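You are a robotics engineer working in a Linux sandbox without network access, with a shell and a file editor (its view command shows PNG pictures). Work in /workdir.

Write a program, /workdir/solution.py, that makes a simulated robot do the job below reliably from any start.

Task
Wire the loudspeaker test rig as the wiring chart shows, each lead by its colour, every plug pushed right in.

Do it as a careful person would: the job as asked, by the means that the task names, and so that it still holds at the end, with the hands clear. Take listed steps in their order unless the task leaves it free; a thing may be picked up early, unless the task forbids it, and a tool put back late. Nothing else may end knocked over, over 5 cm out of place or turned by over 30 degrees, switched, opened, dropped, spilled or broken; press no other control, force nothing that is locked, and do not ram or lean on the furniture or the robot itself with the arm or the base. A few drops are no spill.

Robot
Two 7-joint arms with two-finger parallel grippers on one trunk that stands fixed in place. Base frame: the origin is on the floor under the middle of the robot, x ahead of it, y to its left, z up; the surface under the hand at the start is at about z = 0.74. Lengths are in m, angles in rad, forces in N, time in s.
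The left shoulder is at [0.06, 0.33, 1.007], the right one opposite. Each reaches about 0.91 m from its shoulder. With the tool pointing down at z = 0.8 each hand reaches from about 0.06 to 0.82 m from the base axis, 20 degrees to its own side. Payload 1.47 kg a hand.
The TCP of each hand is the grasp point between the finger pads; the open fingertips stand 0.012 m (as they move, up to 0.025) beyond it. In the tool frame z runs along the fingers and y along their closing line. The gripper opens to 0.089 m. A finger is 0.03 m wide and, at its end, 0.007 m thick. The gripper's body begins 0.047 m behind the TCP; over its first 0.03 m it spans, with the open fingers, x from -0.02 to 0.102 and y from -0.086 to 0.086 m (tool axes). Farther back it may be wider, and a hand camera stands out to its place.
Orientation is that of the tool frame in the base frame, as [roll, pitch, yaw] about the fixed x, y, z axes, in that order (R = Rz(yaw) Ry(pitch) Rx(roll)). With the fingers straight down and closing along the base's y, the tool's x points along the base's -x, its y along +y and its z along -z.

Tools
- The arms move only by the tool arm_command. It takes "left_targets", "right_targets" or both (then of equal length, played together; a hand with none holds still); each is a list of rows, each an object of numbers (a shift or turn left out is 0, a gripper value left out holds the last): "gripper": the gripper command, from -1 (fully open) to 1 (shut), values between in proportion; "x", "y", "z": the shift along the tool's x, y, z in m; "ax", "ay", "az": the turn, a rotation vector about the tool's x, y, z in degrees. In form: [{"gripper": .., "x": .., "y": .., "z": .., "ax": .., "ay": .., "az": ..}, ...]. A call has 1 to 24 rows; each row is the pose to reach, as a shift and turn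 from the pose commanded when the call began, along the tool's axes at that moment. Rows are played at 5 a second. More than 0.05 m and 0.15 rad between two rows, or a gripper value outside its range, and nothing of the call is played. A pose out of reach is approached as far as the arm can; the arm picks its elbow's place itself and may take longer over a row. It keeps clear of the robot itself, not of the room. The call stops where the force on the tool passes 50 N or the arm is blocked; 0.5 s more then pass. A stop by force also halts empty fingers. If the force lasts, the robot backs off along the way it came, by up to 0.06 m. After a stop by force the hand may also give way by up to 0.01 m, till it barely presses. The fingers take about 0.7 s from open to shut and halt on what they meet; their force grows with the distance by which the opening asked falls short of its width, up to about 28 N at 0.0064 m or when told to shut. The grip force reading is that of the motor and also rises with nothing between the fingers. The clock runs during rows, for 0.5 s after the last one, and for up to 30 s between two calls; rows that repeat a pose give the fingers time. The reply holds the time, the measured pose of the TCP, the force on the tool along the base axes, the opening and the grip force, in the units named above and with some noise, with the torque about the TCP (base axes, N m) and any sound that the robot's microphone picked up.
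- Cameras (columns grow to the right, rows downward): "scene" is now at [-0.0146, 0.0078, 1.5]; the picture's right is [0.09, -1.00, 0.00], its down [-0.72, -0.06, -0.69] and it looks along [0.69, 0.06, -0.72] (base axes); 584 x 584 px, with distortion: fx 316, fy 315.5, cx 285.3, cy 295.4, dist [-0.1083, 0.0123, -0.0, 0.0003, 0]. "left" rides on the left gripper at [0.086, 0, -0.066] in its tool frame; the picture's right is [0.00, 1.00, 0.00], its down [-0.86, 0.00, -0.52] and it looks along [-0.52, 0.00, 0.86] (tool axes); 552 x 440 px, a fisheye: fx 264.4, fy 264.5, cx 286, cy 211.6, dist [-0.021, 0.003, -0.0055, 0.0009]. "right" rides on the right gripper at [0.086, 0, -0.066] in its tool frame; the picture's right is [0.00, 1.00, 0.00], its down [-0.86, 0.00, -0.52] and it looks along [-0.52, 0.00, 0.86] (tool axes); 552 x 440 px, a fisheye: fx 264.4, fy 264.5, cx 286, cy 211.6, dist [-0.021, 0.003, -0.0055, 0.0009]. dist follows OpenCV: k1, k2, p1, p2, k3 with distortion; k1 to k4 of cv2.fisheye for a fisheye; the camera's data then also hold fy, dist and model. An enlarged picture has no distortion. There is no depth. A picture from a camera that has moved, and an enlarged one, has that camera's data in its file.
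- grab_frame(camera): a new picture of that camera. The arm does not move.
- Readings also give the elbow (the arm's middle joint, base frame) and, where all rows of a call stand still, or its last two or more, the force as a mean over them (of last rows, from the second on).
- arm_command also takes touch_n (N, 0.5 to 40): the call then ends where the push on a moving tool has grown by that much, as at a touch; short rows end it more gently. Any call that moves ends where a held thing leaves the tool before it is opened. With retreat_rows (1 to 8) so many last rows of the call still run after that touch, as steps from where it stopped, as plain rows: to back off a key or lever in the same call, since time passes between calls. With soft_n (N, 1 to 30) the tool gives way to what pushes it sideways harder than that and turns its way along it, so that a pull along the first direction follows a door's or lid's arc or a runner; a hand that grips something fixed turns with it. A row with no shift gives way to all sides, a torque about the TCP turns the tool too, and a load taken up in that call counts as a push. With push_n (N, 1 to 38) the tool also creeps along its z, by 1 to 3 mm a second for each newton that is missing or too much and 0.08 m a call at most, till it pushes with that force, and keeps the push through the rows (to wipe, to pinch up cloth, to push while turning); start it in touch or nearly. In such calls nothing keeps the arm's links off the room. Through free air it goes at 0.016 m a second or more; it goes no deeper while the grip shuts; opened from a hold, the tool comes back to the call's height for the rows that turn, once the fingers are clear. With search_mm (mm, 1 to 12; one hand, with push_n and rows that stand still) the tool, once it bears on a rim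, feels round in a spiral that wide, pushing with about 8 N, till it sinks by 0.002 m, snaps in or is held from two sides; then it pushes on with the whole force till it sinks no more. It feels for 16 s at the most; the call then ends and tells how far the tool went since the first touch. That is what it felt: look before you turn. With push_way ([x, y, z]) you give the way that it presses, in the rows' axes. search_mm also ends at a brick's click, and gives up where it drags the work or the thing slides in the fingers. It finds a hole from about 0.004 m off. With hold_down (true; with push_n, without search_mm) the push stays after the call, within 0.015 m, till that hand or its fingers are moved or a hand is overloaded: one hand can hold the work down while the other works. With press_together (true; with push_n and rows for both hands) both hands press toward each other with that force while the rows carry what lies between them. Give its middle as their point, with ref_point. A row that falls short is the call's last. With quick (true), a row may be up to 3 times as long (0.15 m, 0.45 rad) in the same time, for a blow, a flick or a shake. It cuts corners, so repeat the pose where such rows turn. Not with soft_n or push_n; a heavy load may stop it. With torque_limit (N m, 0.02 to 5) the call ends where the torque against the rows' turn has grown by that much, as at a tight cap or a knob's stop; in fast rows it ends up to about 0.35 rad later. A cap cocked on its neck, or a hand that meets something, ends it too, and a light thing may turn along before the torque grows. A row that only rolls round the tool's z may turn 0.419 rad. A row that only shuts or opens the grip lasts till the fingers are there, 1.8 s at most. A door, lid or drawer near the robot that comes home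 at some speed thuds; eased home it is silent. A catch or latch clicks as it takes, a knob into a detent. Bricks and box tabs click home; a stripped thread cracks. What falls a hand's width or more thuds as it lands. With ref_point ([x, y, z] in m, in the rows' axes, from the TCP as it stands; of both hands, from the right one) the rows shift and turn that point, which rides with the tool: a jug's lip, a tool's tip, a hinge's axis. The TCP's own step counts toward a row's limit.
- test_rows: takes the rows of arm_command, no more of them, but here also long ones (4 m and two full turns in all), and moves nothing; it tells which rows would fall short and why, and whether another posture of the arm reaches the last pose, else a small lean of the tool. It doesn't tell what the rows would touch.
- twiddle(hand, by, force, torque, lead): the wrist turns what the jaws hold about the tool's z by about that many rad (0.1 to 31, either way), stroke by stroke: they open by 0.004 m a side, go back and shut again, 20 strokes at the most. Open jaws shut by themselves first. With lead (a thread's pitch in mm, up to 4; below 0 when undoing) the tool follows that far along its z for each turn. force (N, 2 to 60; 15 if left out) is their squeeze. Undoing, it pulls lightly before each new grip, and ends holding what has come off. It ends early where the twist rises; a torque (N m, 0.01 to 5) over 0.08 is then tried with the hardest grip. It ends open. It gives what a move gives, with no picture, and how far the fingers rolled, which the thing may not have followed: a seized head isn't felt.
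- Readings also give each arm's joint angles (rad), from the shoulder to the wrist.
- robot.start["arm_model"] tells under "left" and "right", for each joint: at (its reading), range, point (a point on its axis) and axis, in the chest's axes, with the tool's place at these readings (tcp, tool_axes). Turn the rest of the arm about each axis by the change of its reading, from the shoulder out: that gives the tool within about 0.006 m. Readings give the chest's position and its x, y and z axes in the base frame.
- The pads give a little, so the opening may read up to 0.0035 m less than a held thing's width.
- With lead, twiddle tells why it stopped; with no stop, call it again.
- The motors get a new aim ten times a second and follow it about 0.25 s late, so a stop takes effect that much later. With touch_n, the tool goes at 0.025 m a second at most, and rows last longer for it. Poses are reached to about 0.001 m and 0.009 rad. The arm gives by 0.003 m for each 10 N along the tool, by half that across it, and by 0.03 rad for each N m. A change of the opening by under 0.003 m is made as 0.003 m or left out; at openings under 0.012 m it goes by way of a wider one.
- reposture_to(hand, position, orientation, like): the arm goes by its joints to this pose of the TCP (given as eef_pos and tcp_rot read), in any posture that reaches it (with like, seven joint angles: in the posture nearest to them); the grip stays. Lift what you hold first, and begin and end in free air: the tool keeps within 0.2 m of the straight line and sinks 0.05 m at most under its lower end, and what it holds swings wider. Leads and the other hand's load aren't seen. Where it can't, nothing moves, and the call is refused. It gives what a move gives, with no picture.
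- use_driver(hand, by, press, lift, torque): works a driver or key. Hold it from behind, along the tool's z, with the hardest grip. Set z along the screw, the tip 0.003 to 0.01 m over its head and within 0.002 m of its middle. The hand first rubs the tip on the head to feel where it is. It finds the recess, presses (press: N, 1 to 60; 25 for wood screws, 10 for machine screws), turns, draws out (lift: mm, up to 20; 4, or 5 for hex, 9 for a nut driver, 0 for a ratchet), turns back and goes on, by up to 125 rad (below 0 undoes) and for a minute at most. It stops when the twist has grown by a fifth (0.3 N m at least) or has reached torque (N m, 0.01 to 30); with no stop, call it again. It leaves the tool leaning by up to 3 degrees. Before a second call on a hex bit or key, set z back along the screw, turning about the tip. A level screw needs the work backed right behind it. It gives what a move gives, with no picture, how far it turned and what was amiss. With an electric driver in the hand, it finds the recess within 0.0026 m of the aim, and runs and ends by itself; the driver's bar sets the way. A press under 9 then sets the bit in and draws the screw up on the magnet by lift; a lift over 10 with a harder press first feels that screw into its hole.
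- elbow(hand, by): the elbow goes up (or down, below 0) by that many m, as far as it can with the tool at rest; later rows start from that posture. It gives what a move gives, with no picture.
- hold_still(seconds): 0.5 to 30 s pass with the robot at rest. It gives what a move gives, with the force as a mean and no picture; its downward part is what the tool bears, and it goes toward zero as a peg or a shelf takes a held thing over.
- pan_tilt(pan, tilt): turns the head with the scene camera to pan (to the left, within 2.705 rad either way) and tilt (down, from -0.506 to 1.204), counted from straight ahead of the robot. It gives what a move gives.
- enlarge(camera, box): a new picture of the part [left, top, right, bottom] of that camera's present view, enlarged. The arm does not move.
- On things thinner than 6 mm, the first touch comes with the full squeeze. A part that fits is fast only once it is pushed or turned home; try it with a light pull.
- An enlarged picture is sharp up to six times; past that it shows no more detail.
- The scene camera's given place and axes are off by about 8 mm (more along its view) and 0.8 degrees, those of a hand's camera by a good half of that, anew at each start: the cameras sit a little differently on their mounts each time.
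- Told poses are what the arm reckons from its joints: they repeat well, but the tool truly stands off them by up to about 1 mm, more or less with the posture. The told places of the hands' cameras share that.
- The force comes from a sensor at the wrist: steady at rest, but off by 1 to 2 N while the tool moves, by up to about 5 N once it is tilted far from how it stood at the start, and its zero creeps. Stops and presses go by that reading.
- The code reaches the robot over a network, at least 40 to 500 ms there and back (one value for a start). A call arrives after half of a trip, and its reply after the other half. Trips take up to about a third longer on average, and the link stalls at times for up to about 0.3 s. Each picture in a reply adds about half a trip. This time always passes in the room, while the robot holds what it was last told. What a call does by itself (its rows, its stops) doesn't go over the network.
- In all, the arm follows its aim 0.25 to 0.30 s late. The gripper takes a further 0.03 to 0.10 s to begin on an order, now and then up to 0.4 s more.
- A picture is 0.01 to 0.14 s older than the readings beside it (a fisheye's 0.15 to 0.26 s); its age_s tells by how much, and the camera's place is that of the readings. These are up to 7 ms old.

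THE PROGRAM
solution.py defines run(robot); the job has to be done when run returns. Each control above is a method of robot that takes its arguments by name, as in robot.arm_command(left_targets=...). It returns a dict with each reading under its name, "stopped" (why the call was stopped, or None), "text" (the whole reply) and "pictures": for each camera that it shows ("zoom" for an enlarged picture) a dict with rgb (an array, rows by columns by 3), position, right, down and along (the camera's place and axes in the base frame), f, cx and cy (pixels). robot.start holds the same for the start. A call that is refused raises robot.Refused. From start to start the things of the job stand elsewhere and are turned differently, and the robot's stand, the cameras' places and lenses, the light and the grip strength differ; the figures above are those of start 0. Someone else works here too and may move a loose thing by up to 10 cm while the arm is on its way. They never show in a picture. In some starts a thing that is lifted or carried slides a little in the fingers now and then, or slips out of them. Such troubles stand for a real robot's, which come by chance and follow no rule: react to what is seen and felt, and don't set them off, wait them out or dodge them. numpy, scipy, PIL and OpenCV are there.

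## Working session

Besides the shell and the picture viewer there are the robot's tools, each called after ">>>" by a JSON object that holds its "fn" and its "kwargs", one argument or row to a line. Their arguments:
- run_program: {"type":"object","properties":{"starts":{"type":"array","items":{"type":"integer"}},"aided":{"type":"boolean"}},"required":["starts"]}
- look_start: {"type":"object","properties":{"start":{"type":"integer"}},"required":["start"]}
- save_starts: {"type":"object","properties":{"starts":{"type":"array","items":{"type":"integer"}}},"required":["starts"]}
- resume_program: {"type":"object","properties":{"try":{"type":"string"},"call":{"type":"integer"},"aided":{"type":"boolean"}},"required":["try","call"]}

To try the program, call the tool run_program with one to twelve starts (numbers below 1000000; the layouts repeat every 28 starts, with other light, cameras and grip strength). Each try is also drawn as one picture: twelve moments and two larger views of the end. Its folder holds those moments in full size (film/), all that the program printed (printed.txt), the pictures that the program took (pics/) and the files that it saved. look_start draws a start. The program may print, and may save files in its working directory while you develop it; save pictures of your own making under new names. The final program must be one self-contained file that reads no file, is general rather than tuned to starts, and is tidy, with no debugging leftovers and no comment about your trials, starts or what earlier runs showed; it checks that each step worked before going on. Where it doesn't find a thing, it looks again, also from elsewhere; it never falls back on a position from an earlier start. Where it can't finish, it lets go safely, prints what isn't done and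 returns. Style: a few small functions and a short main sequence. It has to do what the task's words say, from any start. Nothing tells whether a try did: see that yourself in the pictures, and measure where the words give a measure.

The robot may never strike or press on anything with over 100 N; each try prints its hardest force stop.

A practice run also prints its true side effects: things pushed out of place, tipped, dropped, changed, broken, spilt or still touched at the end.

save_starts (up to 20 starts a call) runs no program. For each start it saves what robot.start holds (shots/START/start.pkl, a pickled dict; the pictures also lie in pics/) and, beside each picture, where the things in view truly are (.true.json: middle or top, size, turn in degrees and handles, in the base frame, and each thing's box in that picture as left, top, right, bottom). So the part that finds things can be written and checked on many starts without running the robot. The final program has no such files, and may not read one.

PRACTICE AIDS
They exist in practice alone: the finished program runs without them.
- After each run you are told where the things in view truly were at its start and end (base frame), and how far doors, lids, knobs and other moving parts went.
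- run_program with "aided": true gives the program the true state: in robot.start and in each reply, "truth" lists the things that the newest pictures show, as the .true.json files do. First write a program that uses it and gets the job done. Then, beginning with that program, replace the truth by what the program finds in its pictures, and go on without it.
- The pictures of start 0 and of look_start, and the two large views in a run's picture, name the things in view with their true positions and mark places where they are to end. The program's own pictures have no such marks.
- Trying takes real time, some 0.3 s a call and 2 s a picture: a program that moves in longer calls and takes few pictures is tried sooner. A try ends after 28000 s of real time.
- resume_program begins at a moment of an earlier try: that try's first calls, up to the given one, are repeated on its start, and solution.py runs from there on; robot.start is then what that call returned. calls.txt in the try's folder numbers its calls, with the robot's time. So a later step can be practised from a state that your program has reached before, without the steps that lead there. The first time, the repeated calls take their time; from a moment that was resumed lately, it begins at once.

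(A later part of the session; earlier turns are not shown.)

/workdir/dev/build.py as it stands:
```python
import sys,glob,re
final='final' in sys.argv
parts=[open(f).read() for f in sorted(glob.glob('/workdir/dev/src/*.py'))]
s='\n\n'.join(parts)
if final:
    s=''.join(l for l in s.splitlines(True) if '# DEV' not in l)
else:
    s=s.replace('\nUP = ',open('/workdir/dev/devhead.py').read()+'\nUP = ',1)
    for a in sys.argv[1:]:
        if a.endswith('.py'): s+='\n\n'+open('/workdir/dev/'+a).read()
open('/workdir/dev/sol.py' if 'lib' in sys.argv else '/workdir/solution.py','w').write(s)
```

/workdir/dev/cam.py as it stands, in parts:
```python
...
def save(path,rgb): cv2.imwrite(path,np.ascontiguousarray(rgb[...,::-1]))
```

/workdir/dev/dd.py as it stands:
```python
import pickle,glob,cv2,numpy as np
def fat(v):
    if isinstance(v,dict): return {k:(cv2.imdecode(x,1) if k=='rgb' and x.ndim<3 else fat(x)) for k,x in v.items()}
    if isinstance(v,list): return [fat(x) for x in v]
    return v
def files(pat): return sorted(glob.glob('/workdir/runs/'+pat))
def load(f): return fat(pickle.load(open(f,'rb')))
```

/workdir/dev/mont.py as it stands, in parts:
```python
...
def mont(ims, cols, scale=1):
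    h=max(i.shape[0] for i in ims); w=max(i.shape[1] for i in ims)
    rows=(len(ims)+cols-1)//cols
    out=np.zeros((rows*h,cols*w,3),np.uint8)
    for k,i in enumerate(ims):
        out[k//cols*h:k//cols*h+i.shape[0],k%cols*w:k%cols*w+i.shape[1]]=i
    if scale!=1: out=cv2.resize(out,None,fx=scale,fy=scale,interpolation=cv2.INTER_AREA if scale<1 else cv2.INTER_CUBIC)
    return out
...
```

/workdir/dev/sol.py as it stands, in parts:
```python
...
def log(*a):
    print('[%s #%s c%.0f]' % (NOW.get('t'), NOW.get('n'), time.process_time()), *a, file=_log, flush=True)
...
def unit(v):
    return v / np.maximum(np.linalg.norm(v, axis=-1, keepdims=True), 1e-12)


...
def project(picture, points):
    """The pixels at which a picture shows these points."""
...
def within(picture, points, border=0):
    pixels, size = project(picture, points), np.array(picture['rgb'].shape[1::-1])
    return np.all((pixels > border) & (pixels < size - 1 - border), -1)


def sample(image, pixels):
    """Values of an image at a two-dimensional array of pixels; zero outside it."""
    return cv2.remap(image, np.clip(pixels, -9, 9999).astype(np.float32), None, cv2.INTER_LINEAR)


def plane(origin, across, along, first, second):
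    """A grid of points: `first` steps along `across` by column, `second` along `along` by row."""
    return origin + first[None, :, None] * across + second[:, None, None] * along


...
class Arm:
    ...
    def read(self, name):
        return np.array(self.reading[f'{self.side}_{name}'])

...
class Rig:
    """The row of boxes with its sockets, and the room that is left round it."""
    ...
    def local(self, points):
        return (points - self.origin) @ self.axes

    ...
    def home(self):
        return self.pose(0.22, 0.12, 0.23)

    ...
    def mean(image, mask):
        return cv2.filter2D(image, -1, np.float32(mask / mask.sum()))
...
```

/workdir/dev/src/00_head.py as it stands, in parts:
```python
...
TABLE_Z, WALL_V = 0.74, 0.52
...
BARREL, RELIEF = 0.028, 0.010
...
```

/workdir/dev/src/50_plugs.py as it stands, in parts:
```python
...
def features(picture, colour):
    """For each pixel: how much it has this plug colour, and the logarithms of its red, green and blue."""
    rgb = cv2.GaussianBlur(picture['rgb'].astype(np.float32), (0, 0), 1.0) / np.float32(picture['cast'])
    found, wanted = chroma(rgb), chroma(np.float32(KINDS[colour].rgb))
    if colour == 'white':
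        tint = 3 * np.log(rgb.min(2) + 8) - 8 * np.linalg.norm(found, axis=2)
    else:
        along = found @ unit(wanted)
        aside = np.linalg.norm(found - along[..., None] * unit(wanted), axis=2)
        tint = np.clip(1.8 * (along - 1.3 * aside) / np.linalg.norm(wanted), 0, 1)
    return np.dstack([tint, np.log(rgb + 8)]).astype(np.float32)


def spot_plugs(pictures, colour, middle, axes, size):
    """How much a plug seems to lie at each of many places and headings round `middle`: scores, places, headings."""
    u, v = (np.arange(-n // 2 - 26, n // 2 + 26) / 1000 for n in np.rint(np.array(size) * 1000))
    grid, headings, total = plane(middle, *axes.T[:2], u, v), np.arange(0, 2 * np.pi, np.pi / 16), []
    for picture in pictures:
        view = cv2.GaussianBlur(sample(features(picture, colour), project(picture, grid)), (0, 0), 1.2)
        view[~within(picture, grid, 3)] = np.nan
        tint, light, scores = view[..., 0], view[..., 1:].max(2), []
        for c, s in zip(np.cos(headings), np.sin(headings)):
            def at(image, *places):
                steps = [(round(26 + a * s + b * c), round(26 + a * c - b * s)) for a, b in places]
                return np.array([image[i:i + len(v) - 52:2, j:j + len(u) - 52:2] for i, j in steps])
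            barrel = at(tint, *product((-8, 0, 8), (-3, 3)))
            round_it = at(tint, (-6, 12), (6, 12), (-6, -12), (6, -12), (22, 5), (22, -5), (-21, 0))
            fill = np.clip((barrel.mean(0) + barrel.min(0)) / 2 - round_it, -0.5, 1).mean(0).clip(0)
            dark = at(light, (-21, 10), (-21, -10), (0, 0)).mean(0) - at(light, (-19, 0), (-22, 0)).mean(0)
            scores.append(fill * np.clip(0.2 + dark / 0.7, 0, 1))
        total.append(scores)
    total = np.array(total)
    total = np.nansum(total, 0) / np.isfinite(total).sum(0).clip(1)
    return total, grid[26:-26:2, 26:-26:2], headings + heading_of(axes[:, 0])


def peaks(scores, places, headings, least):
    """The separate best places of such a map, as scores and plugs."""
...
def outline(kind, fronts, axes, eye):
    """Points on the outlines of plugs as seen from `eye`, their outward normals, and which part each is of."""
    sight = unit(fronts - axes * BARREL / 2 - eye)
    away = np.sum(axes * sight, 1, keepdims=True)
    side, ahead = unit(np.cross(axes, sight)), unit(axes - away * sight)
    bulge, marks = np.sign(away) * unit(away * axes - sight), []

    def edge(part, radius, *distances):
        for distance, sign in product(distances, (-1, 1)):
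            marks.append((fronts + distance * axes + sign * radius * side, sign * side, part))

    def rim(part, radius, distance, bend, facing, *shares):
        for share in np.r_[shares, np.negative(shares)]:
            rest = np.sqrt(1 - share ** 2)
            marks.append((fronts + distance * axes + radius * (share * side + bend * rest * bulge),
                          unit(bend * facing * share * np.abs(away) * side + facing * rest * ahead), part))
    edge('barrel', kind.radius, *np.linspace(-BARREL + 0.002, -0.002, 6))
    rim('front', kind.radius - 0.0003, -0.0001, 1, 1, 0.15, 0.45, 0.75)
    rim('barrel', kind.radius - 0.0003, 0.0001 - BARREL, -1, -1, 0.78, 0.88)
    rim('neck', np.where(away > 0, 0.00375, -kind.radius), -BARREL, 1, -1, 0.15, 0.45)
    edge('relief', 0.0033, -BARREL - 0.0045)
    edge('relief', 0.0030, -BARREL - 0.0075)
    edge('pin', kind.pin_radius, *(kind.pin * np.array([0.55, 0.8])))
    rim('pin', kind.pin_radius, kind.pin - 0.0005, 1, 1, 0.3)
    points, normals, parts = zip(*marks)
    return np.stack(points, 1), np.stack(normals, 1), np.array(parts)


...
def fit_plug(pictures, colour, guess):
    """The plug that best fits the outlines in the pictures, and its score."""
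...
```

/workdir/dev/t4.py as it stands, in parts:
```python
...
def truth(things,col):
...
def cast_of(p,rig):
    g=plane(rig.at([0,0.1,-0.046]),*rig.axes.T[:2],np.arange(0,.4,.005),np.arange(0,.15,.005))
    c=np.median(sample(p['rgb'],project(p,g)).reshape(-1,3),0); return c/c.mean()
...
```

View /workdir/view/a.png

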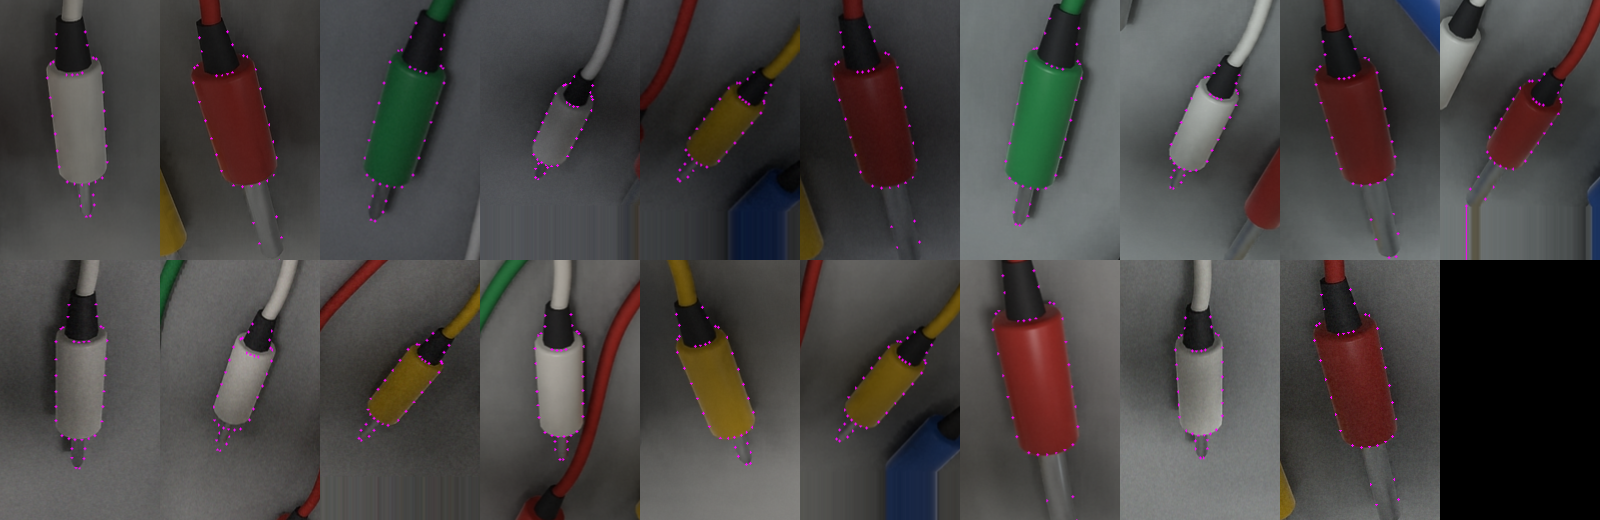

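```bash
cd /workdir && python3 - <<'EOF'
s=open('dev/src/50_plugs.py').read()
s=s.replace("""        tint = 3 * np.log(rgb.min(2) + 8) - 8 * np.linalg.norm(found, axis=2)
""","""        light, size = np.log(rgb.min(2) + 8), round(0.016 * picture['f'] / (picture['position'][2] - TABLE_Z))
        ground = cv2.morphologyEx(cv2.GaussianBlur(light, (0, 0), 2), cv2.MORPH_CLOSE, np.ones((size, size)))
        ground = cv2.morphologyEx(ground, cv2.MORPH_OPEN, np.ones((3 * size, 3 * size)))
        tint = np.clip((light - ground) / 0.2 + 0.1, 0, 1) * np.clip(2 - np.linalg.norm(found, axis=2) / 0.04, 0, 1)
""")
open('dev/src/50_plugs.py','w').write(s)
EOF
python3 dev/build.py lib; cd dev; python3 t4.py | grep -E "white|start"; cat > t5.py <<'EOF'
from t4 import *
ims=[]
for n,col in ((15,'red'),(0,'white'),(8,'green'),(15,'yellow')):
    d=load(files(f'010_start{n}/d*home.pkl')[0]); rig=Rig(d['origin'],d['heading']); cast=cast_of(d['pictures'][3],rig)
    C=[dict(p,cast=cast) for p in load(files(f'010_start{n}/d*close.pkl')[0])['pictures']]
    pl=min(truth(d['things'],col),key=lambda t:rig.local(t.front)[0]); sc,q=fit_plug(C,col,pl)
    for p in C[:2]:
        sight=unit(q.front-0.014*q.axis-p['position']); side=unit(np.cross(q.axis,sight))
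        g=plane(q.front,side,q.axis,np.arange(-100,101)*1e-4,np.arange(-420,330)*1e-4)
        im=sample(p['rgb'],project(p,g)); im=np.uint8(np.clip(im*1.6,0,255))
        im[20::100,::4]=(0,255,255); im[::4,::20]=(0,255,255); ims.append(im)
        print(col,np.degrees(np.arcsin(sight@q.axis)))
cam.save('../view/a.png',mont(ims,8))
EOF
python3 t5.py
```

```text
start 0
  white  0.86(2) 0.58(3) 0.53(133) 0.53(74) 0.49(49) 0.47(101) | 0.61 [-0.5 -1.4 -1.4] z4.6 dip2
start 1
  white  0.98(2) 0.95(2) 0.62(171) 0.56(50) 0.54(93) 0.53(143) | 0.57 [-0.1 -0.  -0.6] z5.4 dip4 0.51 [-0.8  0.5  1.3] z7.3 dip1
start 8
  white  0.93(2) 0.72(5) 0.62(113) 0.59(104) 0.58(94) 0.53(152) | 0.49 [ 0.6  0.1 -0. ] z6.0 dip5 0.59 [ 0.5 -1.  -1.2] z4.8 dip2
start 12
  white  0.94(4) 0.87(4) 0.56(148) 0.56(141) 0.52(98) 0.52(110) | 0.56 [ 0.9 -0.9  0.3] z6.3 dip3 0.46 [ 3.  -0.6 -2.8] z3.2 dip0
start 15
  white  0.91(8) 0.90(2) 0.60(145) 0.58(92) 0.56(146) 0.52(76) | 0.62 [-2.2 -1.5  2.3] z8.3 dip4
start 20
  white  0.95(3) 0.86(4) 0.55(139) 0.55(94) 0.48(81) 0.43(69) | 0.55 [-2.  -1.9 -1.5] z4.5 dip3 0.63 [-1.2  0.6  0.8] z6.8 dip2
red 18.145744233059126
red 24.119343434030277
white 22.864167783702825
white 32.271278990207584
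green 37.64048746893467
green 48.76413395632198
yellow 27.238840296336875
yellow 32.983882686227375
```

View /workdir/view/a.png

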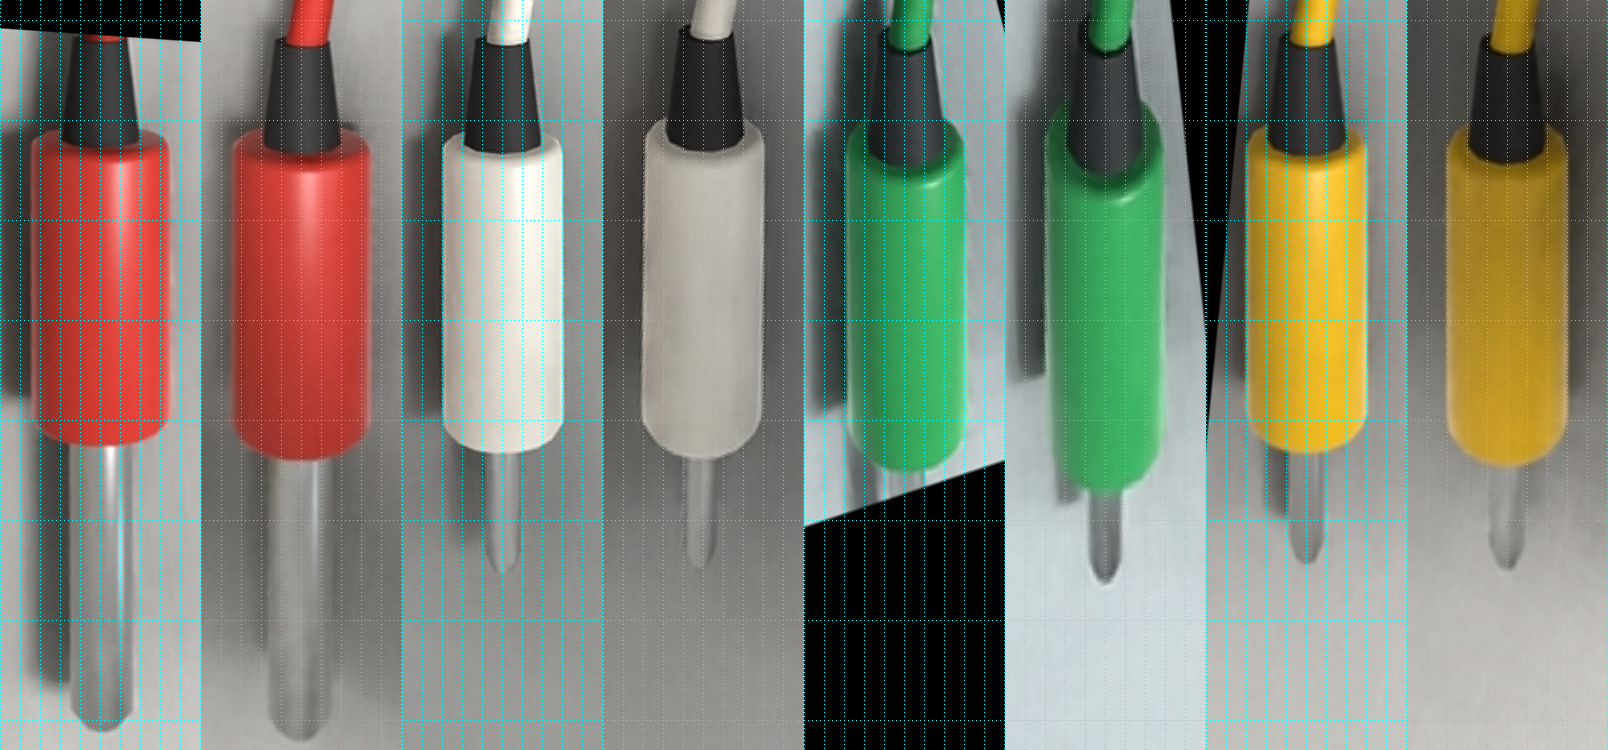

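```bash
cd /workdir && python3 - <<'EOF'
s=open('dev/src/50_plugs.py').read()
s=s.replace("rim('front', kind.radius - 0.0003, -0.0001,","rim('front', kind.radius - 0.0005, -0.0002,").replace("rim('barrel', kind.radius - 0.0003, 0.0001 - BARREL,","rim('barrel', kind.radius - 0.0005, 0.0004 - BARREL,")
s=s.replace("rim('pin', kind.pin_radius, kind.pin - 0.0005, 1, 1, 0.3)","rim('pin', kind.pin_radius / 2, kind.pin, 1, 1, 0.3)")
s=s.replace("np.clip((light - ground) / 0.2 + 0.1, 0, 1)","np.clip((light - ground) / 0.25 - 0.1, 0, 1)")
s=s.replace("at(tint, *product((-8, 0, 8), (-3, 3)))","at(tint, *product((-8, 0, 8), (-3.5, 3.5)))")
s=s.replace("np.clip(0.2 + dark / 0.7, 0, 1)","np.clip(dark / 0.6, 0, 1)")
s=s.replace("dark = at(light, (-21, 10), (-21, -10), (0, 0)).mean(0) - at(light, (-19, 0), (-22, 0)).mean(0)","dark = at(light, (-21, 10), (-21, -10), (0, 0)).mean(0) - at(light, (-19, 0), (-21, 0)).mean(0)")
open('dev/src/50_plugs.py','w').write(s)
EOF
python3 dev/build.py lib; cd dev; cat > t5.py <<'EOF'
from t4 import *
ims=[]
for n in (0,1,8,12,15,20):
    d=load(files(f'010_start{n}/d*home.pkl')[0]); rig=Rig(d['origin'],d['heading']); cast=cast_of(d['pictures'][3],rig)
    P=[dict(p,cast=cast) for p in d['pictures'][:3]]
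    for col in ('white','blue'):
        F=peaks(*spot_plugs(P,col,rig.at([0.235,0.17,-0.039]),rig.axes,(0.62,0.26)),0.15); T=truth(d['things'],col)
        print(n,col,' '.join('%.2f/%.2f(%.0f)'%(s,fit_plug([x for x in P if within(x,p.front,30)][:1] or P[:1],col,p)[0],min(np.linalg.norm(p.front-q.front) for q in T)*1000) for s,p in F))
    if n in(0,8):
        for p in P+[dict(load(files(f'010_start{n}/d*close.pkl')[0])['pictures'][1],cast=cast)]: ims.append(np.uint8(features(p,'white')[...,:1]*np.ones(3)*255))
cam.save('../view/a.png',mont(ims,4,0.7))
EOF
python3 t5.py
```

```text
0 white 0.89/0.63(2) 0.72/0.55(3) 0.49/0.23(132) 0.45/0.48(168) 0.35/0.15(71) 0.34/0.15(108)
0 blue 0.95/0.50(3) 0.94/0.53(2) 0.34/0.18(197) 0.21/0.22(68) 0.19/0.20(143) 0.19/0.20(195)
1 white 0.85/0.55(4) 0.85/0.55(3) 0.61/0.28(171) 0.54/0.16(81) 0.53/0.25(104) 0.52/0.24(132)
1 blue 0.95/0.47(5) 0.95/0.43(2) 0.31/0.17(191) 0.21/0.21(62) 0.20/0.22(69) 0.18/0.26(225)
8 white 0.68/0.52(2) 0.59/0.44(6) 0.58/0.15(96) 0.54/0.42(152) 0.53/0.25(111) 0.46/0.19(106)
8 blue 0.97/0.56(4) 0.95/0.52(3) 0.32/0.18(99) 0.20/0.26(68) 0.19/0.17(135) 0.16/0.24(64)
12 white 0.70/0.57(3) 0.66/0.51(5) 0.62/0.16(145) 0.58/0.19(82) 0.53/0.34(148) 0.50/0.29(103)
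12 blue 0.97/0.50(3) 0.96/0.47(2) 0.31/0.18(201) 0.23/0.23(184) 0.21/0.24(168) 0.19/0.20(63)
15 white 0.90/0.54(2) 0.69/0.47(8) 0.56/0.21(115) 0.56/0.33(146) 0.51/0.27(71) 0.37/0.20(145)
15 blue 0.96/0.47(5) 0.96/0.48(2) 0.29/0.17(176) 0.20/0.21(71) 0.19/0.19(61) 0.15/0.26(212)
20 white 0.79/0.62(4) 0.74/0.53(6) 0.55/0.25(76) 0.53/0.42(139) 0.36/0.13(95) 0.29/0.26(85)
20 blue 0.97/0.49(2) 0.97/0.49(3) 0.31/0.19(178) 0.21/0.22(71) 0.17/0.19(67)
```

View /workdir/view/a.png

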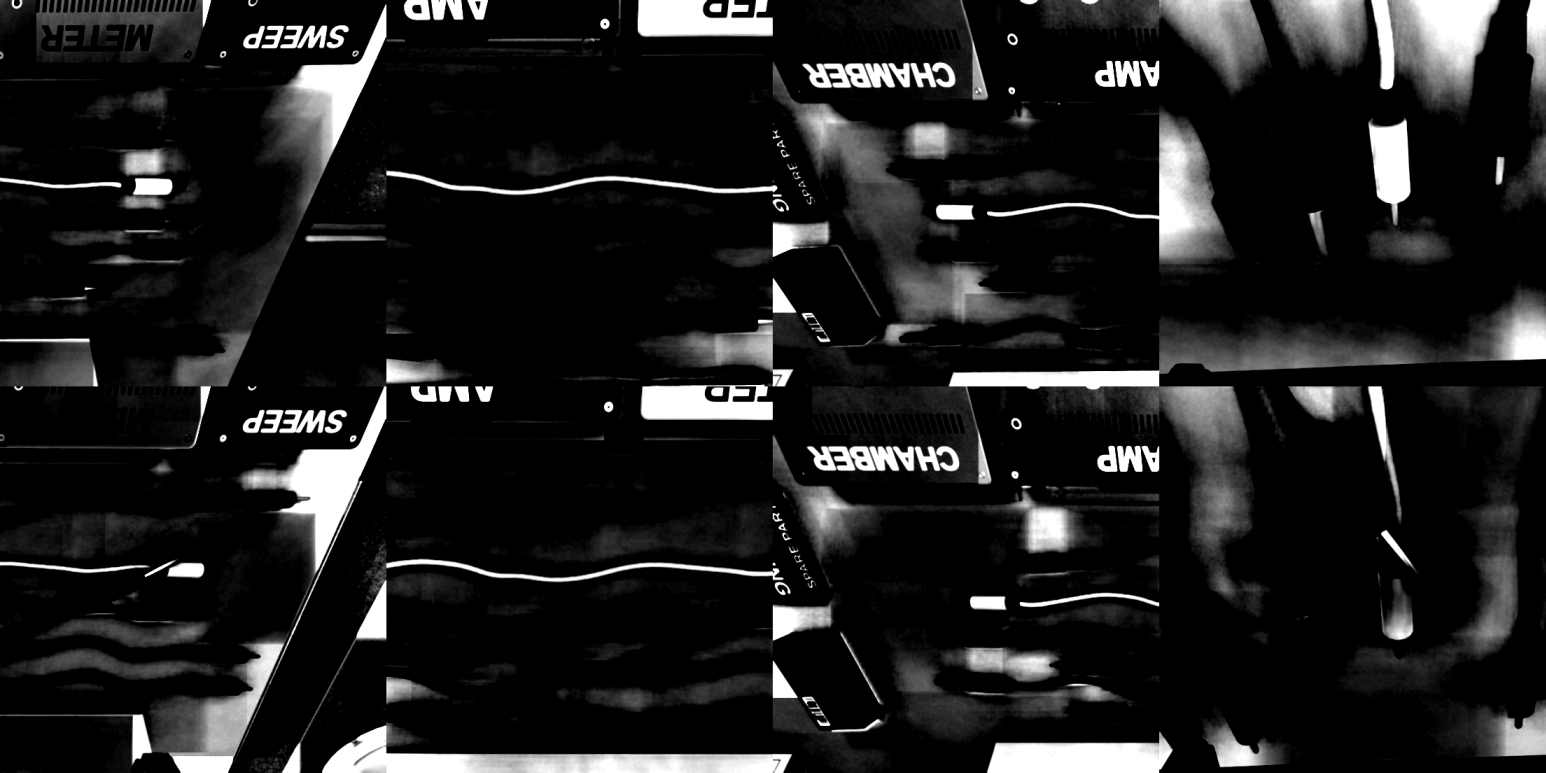

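```bash
cd /workdir && python3 - <<'EOF'
s=open('dev/src/50_plugs.py').read()
a=s.index("        light, size = "); b=s.index("    else:\n        along")
s=s[:a]+"""        size = 2 * min(round(0.017 * picture['f'] / (picture['position'][2] - TABLE_Z)), 100) + 1
        ground = cv2.medianBlur(np.uint8(rgb.max(2).clip(0, 255)), size)
        tint = np.clip(np.log((rgb.mean(2) + 8) / (ground + 8.0)) / 0.25, -0.3, 1)
        tint *= np.clip(2 - np.linalg.norm(found, axis=2) / 0.04, 0, 1)
"""+s[b:]
open('dev/src/50_plugs.py','w').write(s)
EOF
python3 dev/build.py lib; cd dev; sed -i "s/features(p,'white')\[...,:1\]/features(p,'white')[...,:1].clip(0)/; s/('white','blue')/('white',)/" t5.py; python3 t5.py; python3 t4.py | grep white | cut -d'|' -f2
```

```text
0 white 1.00/0.62(2) 0.99/0.67(1) 0.59/0.38(168) 0.34/0.22(102) 0.33/0.23(116) 0.29/0.30(108)
1 white 1.00/0.63(2) 1.00/0.61(2) 0.79/0.40(171) 0.38/0.28(107) 0.36/0.31(138) 0.33/0.23(161)
8 white 0.98/0.67(2) 0.75/0.53(6) 0.68/0.66(152) 0.47/0.29(117) 0.39/0.32(161) 0.35/0.20(114)
12 white 0.97/0.63(3) 0.88/0.67(3) 0.65/0.39(148) 0.38/0.30(117) 0.33/0.32(141) 0.30/0.28(143)
15 white 0.99/0.61(5) 0.98/0.60(2) 0.71/0.29(146) 0.38/0.27(112) 0.33/0.24(120) 0.29/0.27(89)
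20 white 1.00/0.63(2) 0.87/0.67(3) 0.74/0.68(139) 0.44/0.32(104) 0.38/0.35(155) 0.29/0.31(51)
 0.63 [-0.7 -1.1 -1.5] z4.5 dip0
 0.64 [-0.5 -0.1 -0.4] z5.6 dip2 0.62 [-1.   0.4  1.7] z7.7 dip1
 0.54 [ 0.2  0.1 -0.2] z5.8 dip4 0.66 [ 0.3 -1.1 -0.5] z5.5 dip1
 0.59 [ 0.7 -1.1  0.2] z6.2 dip2 0.50 [ 3.  -0.7 -2.2] z3.8 dip-1
 0.69 [-2.2 -1.5  2.6] z8.6 dip3
 0.59 [-1.9 -1.8 -1. ] z5.0 dip2 0.68 [-1.1  0.5  1.3] z7.3 dip1
```

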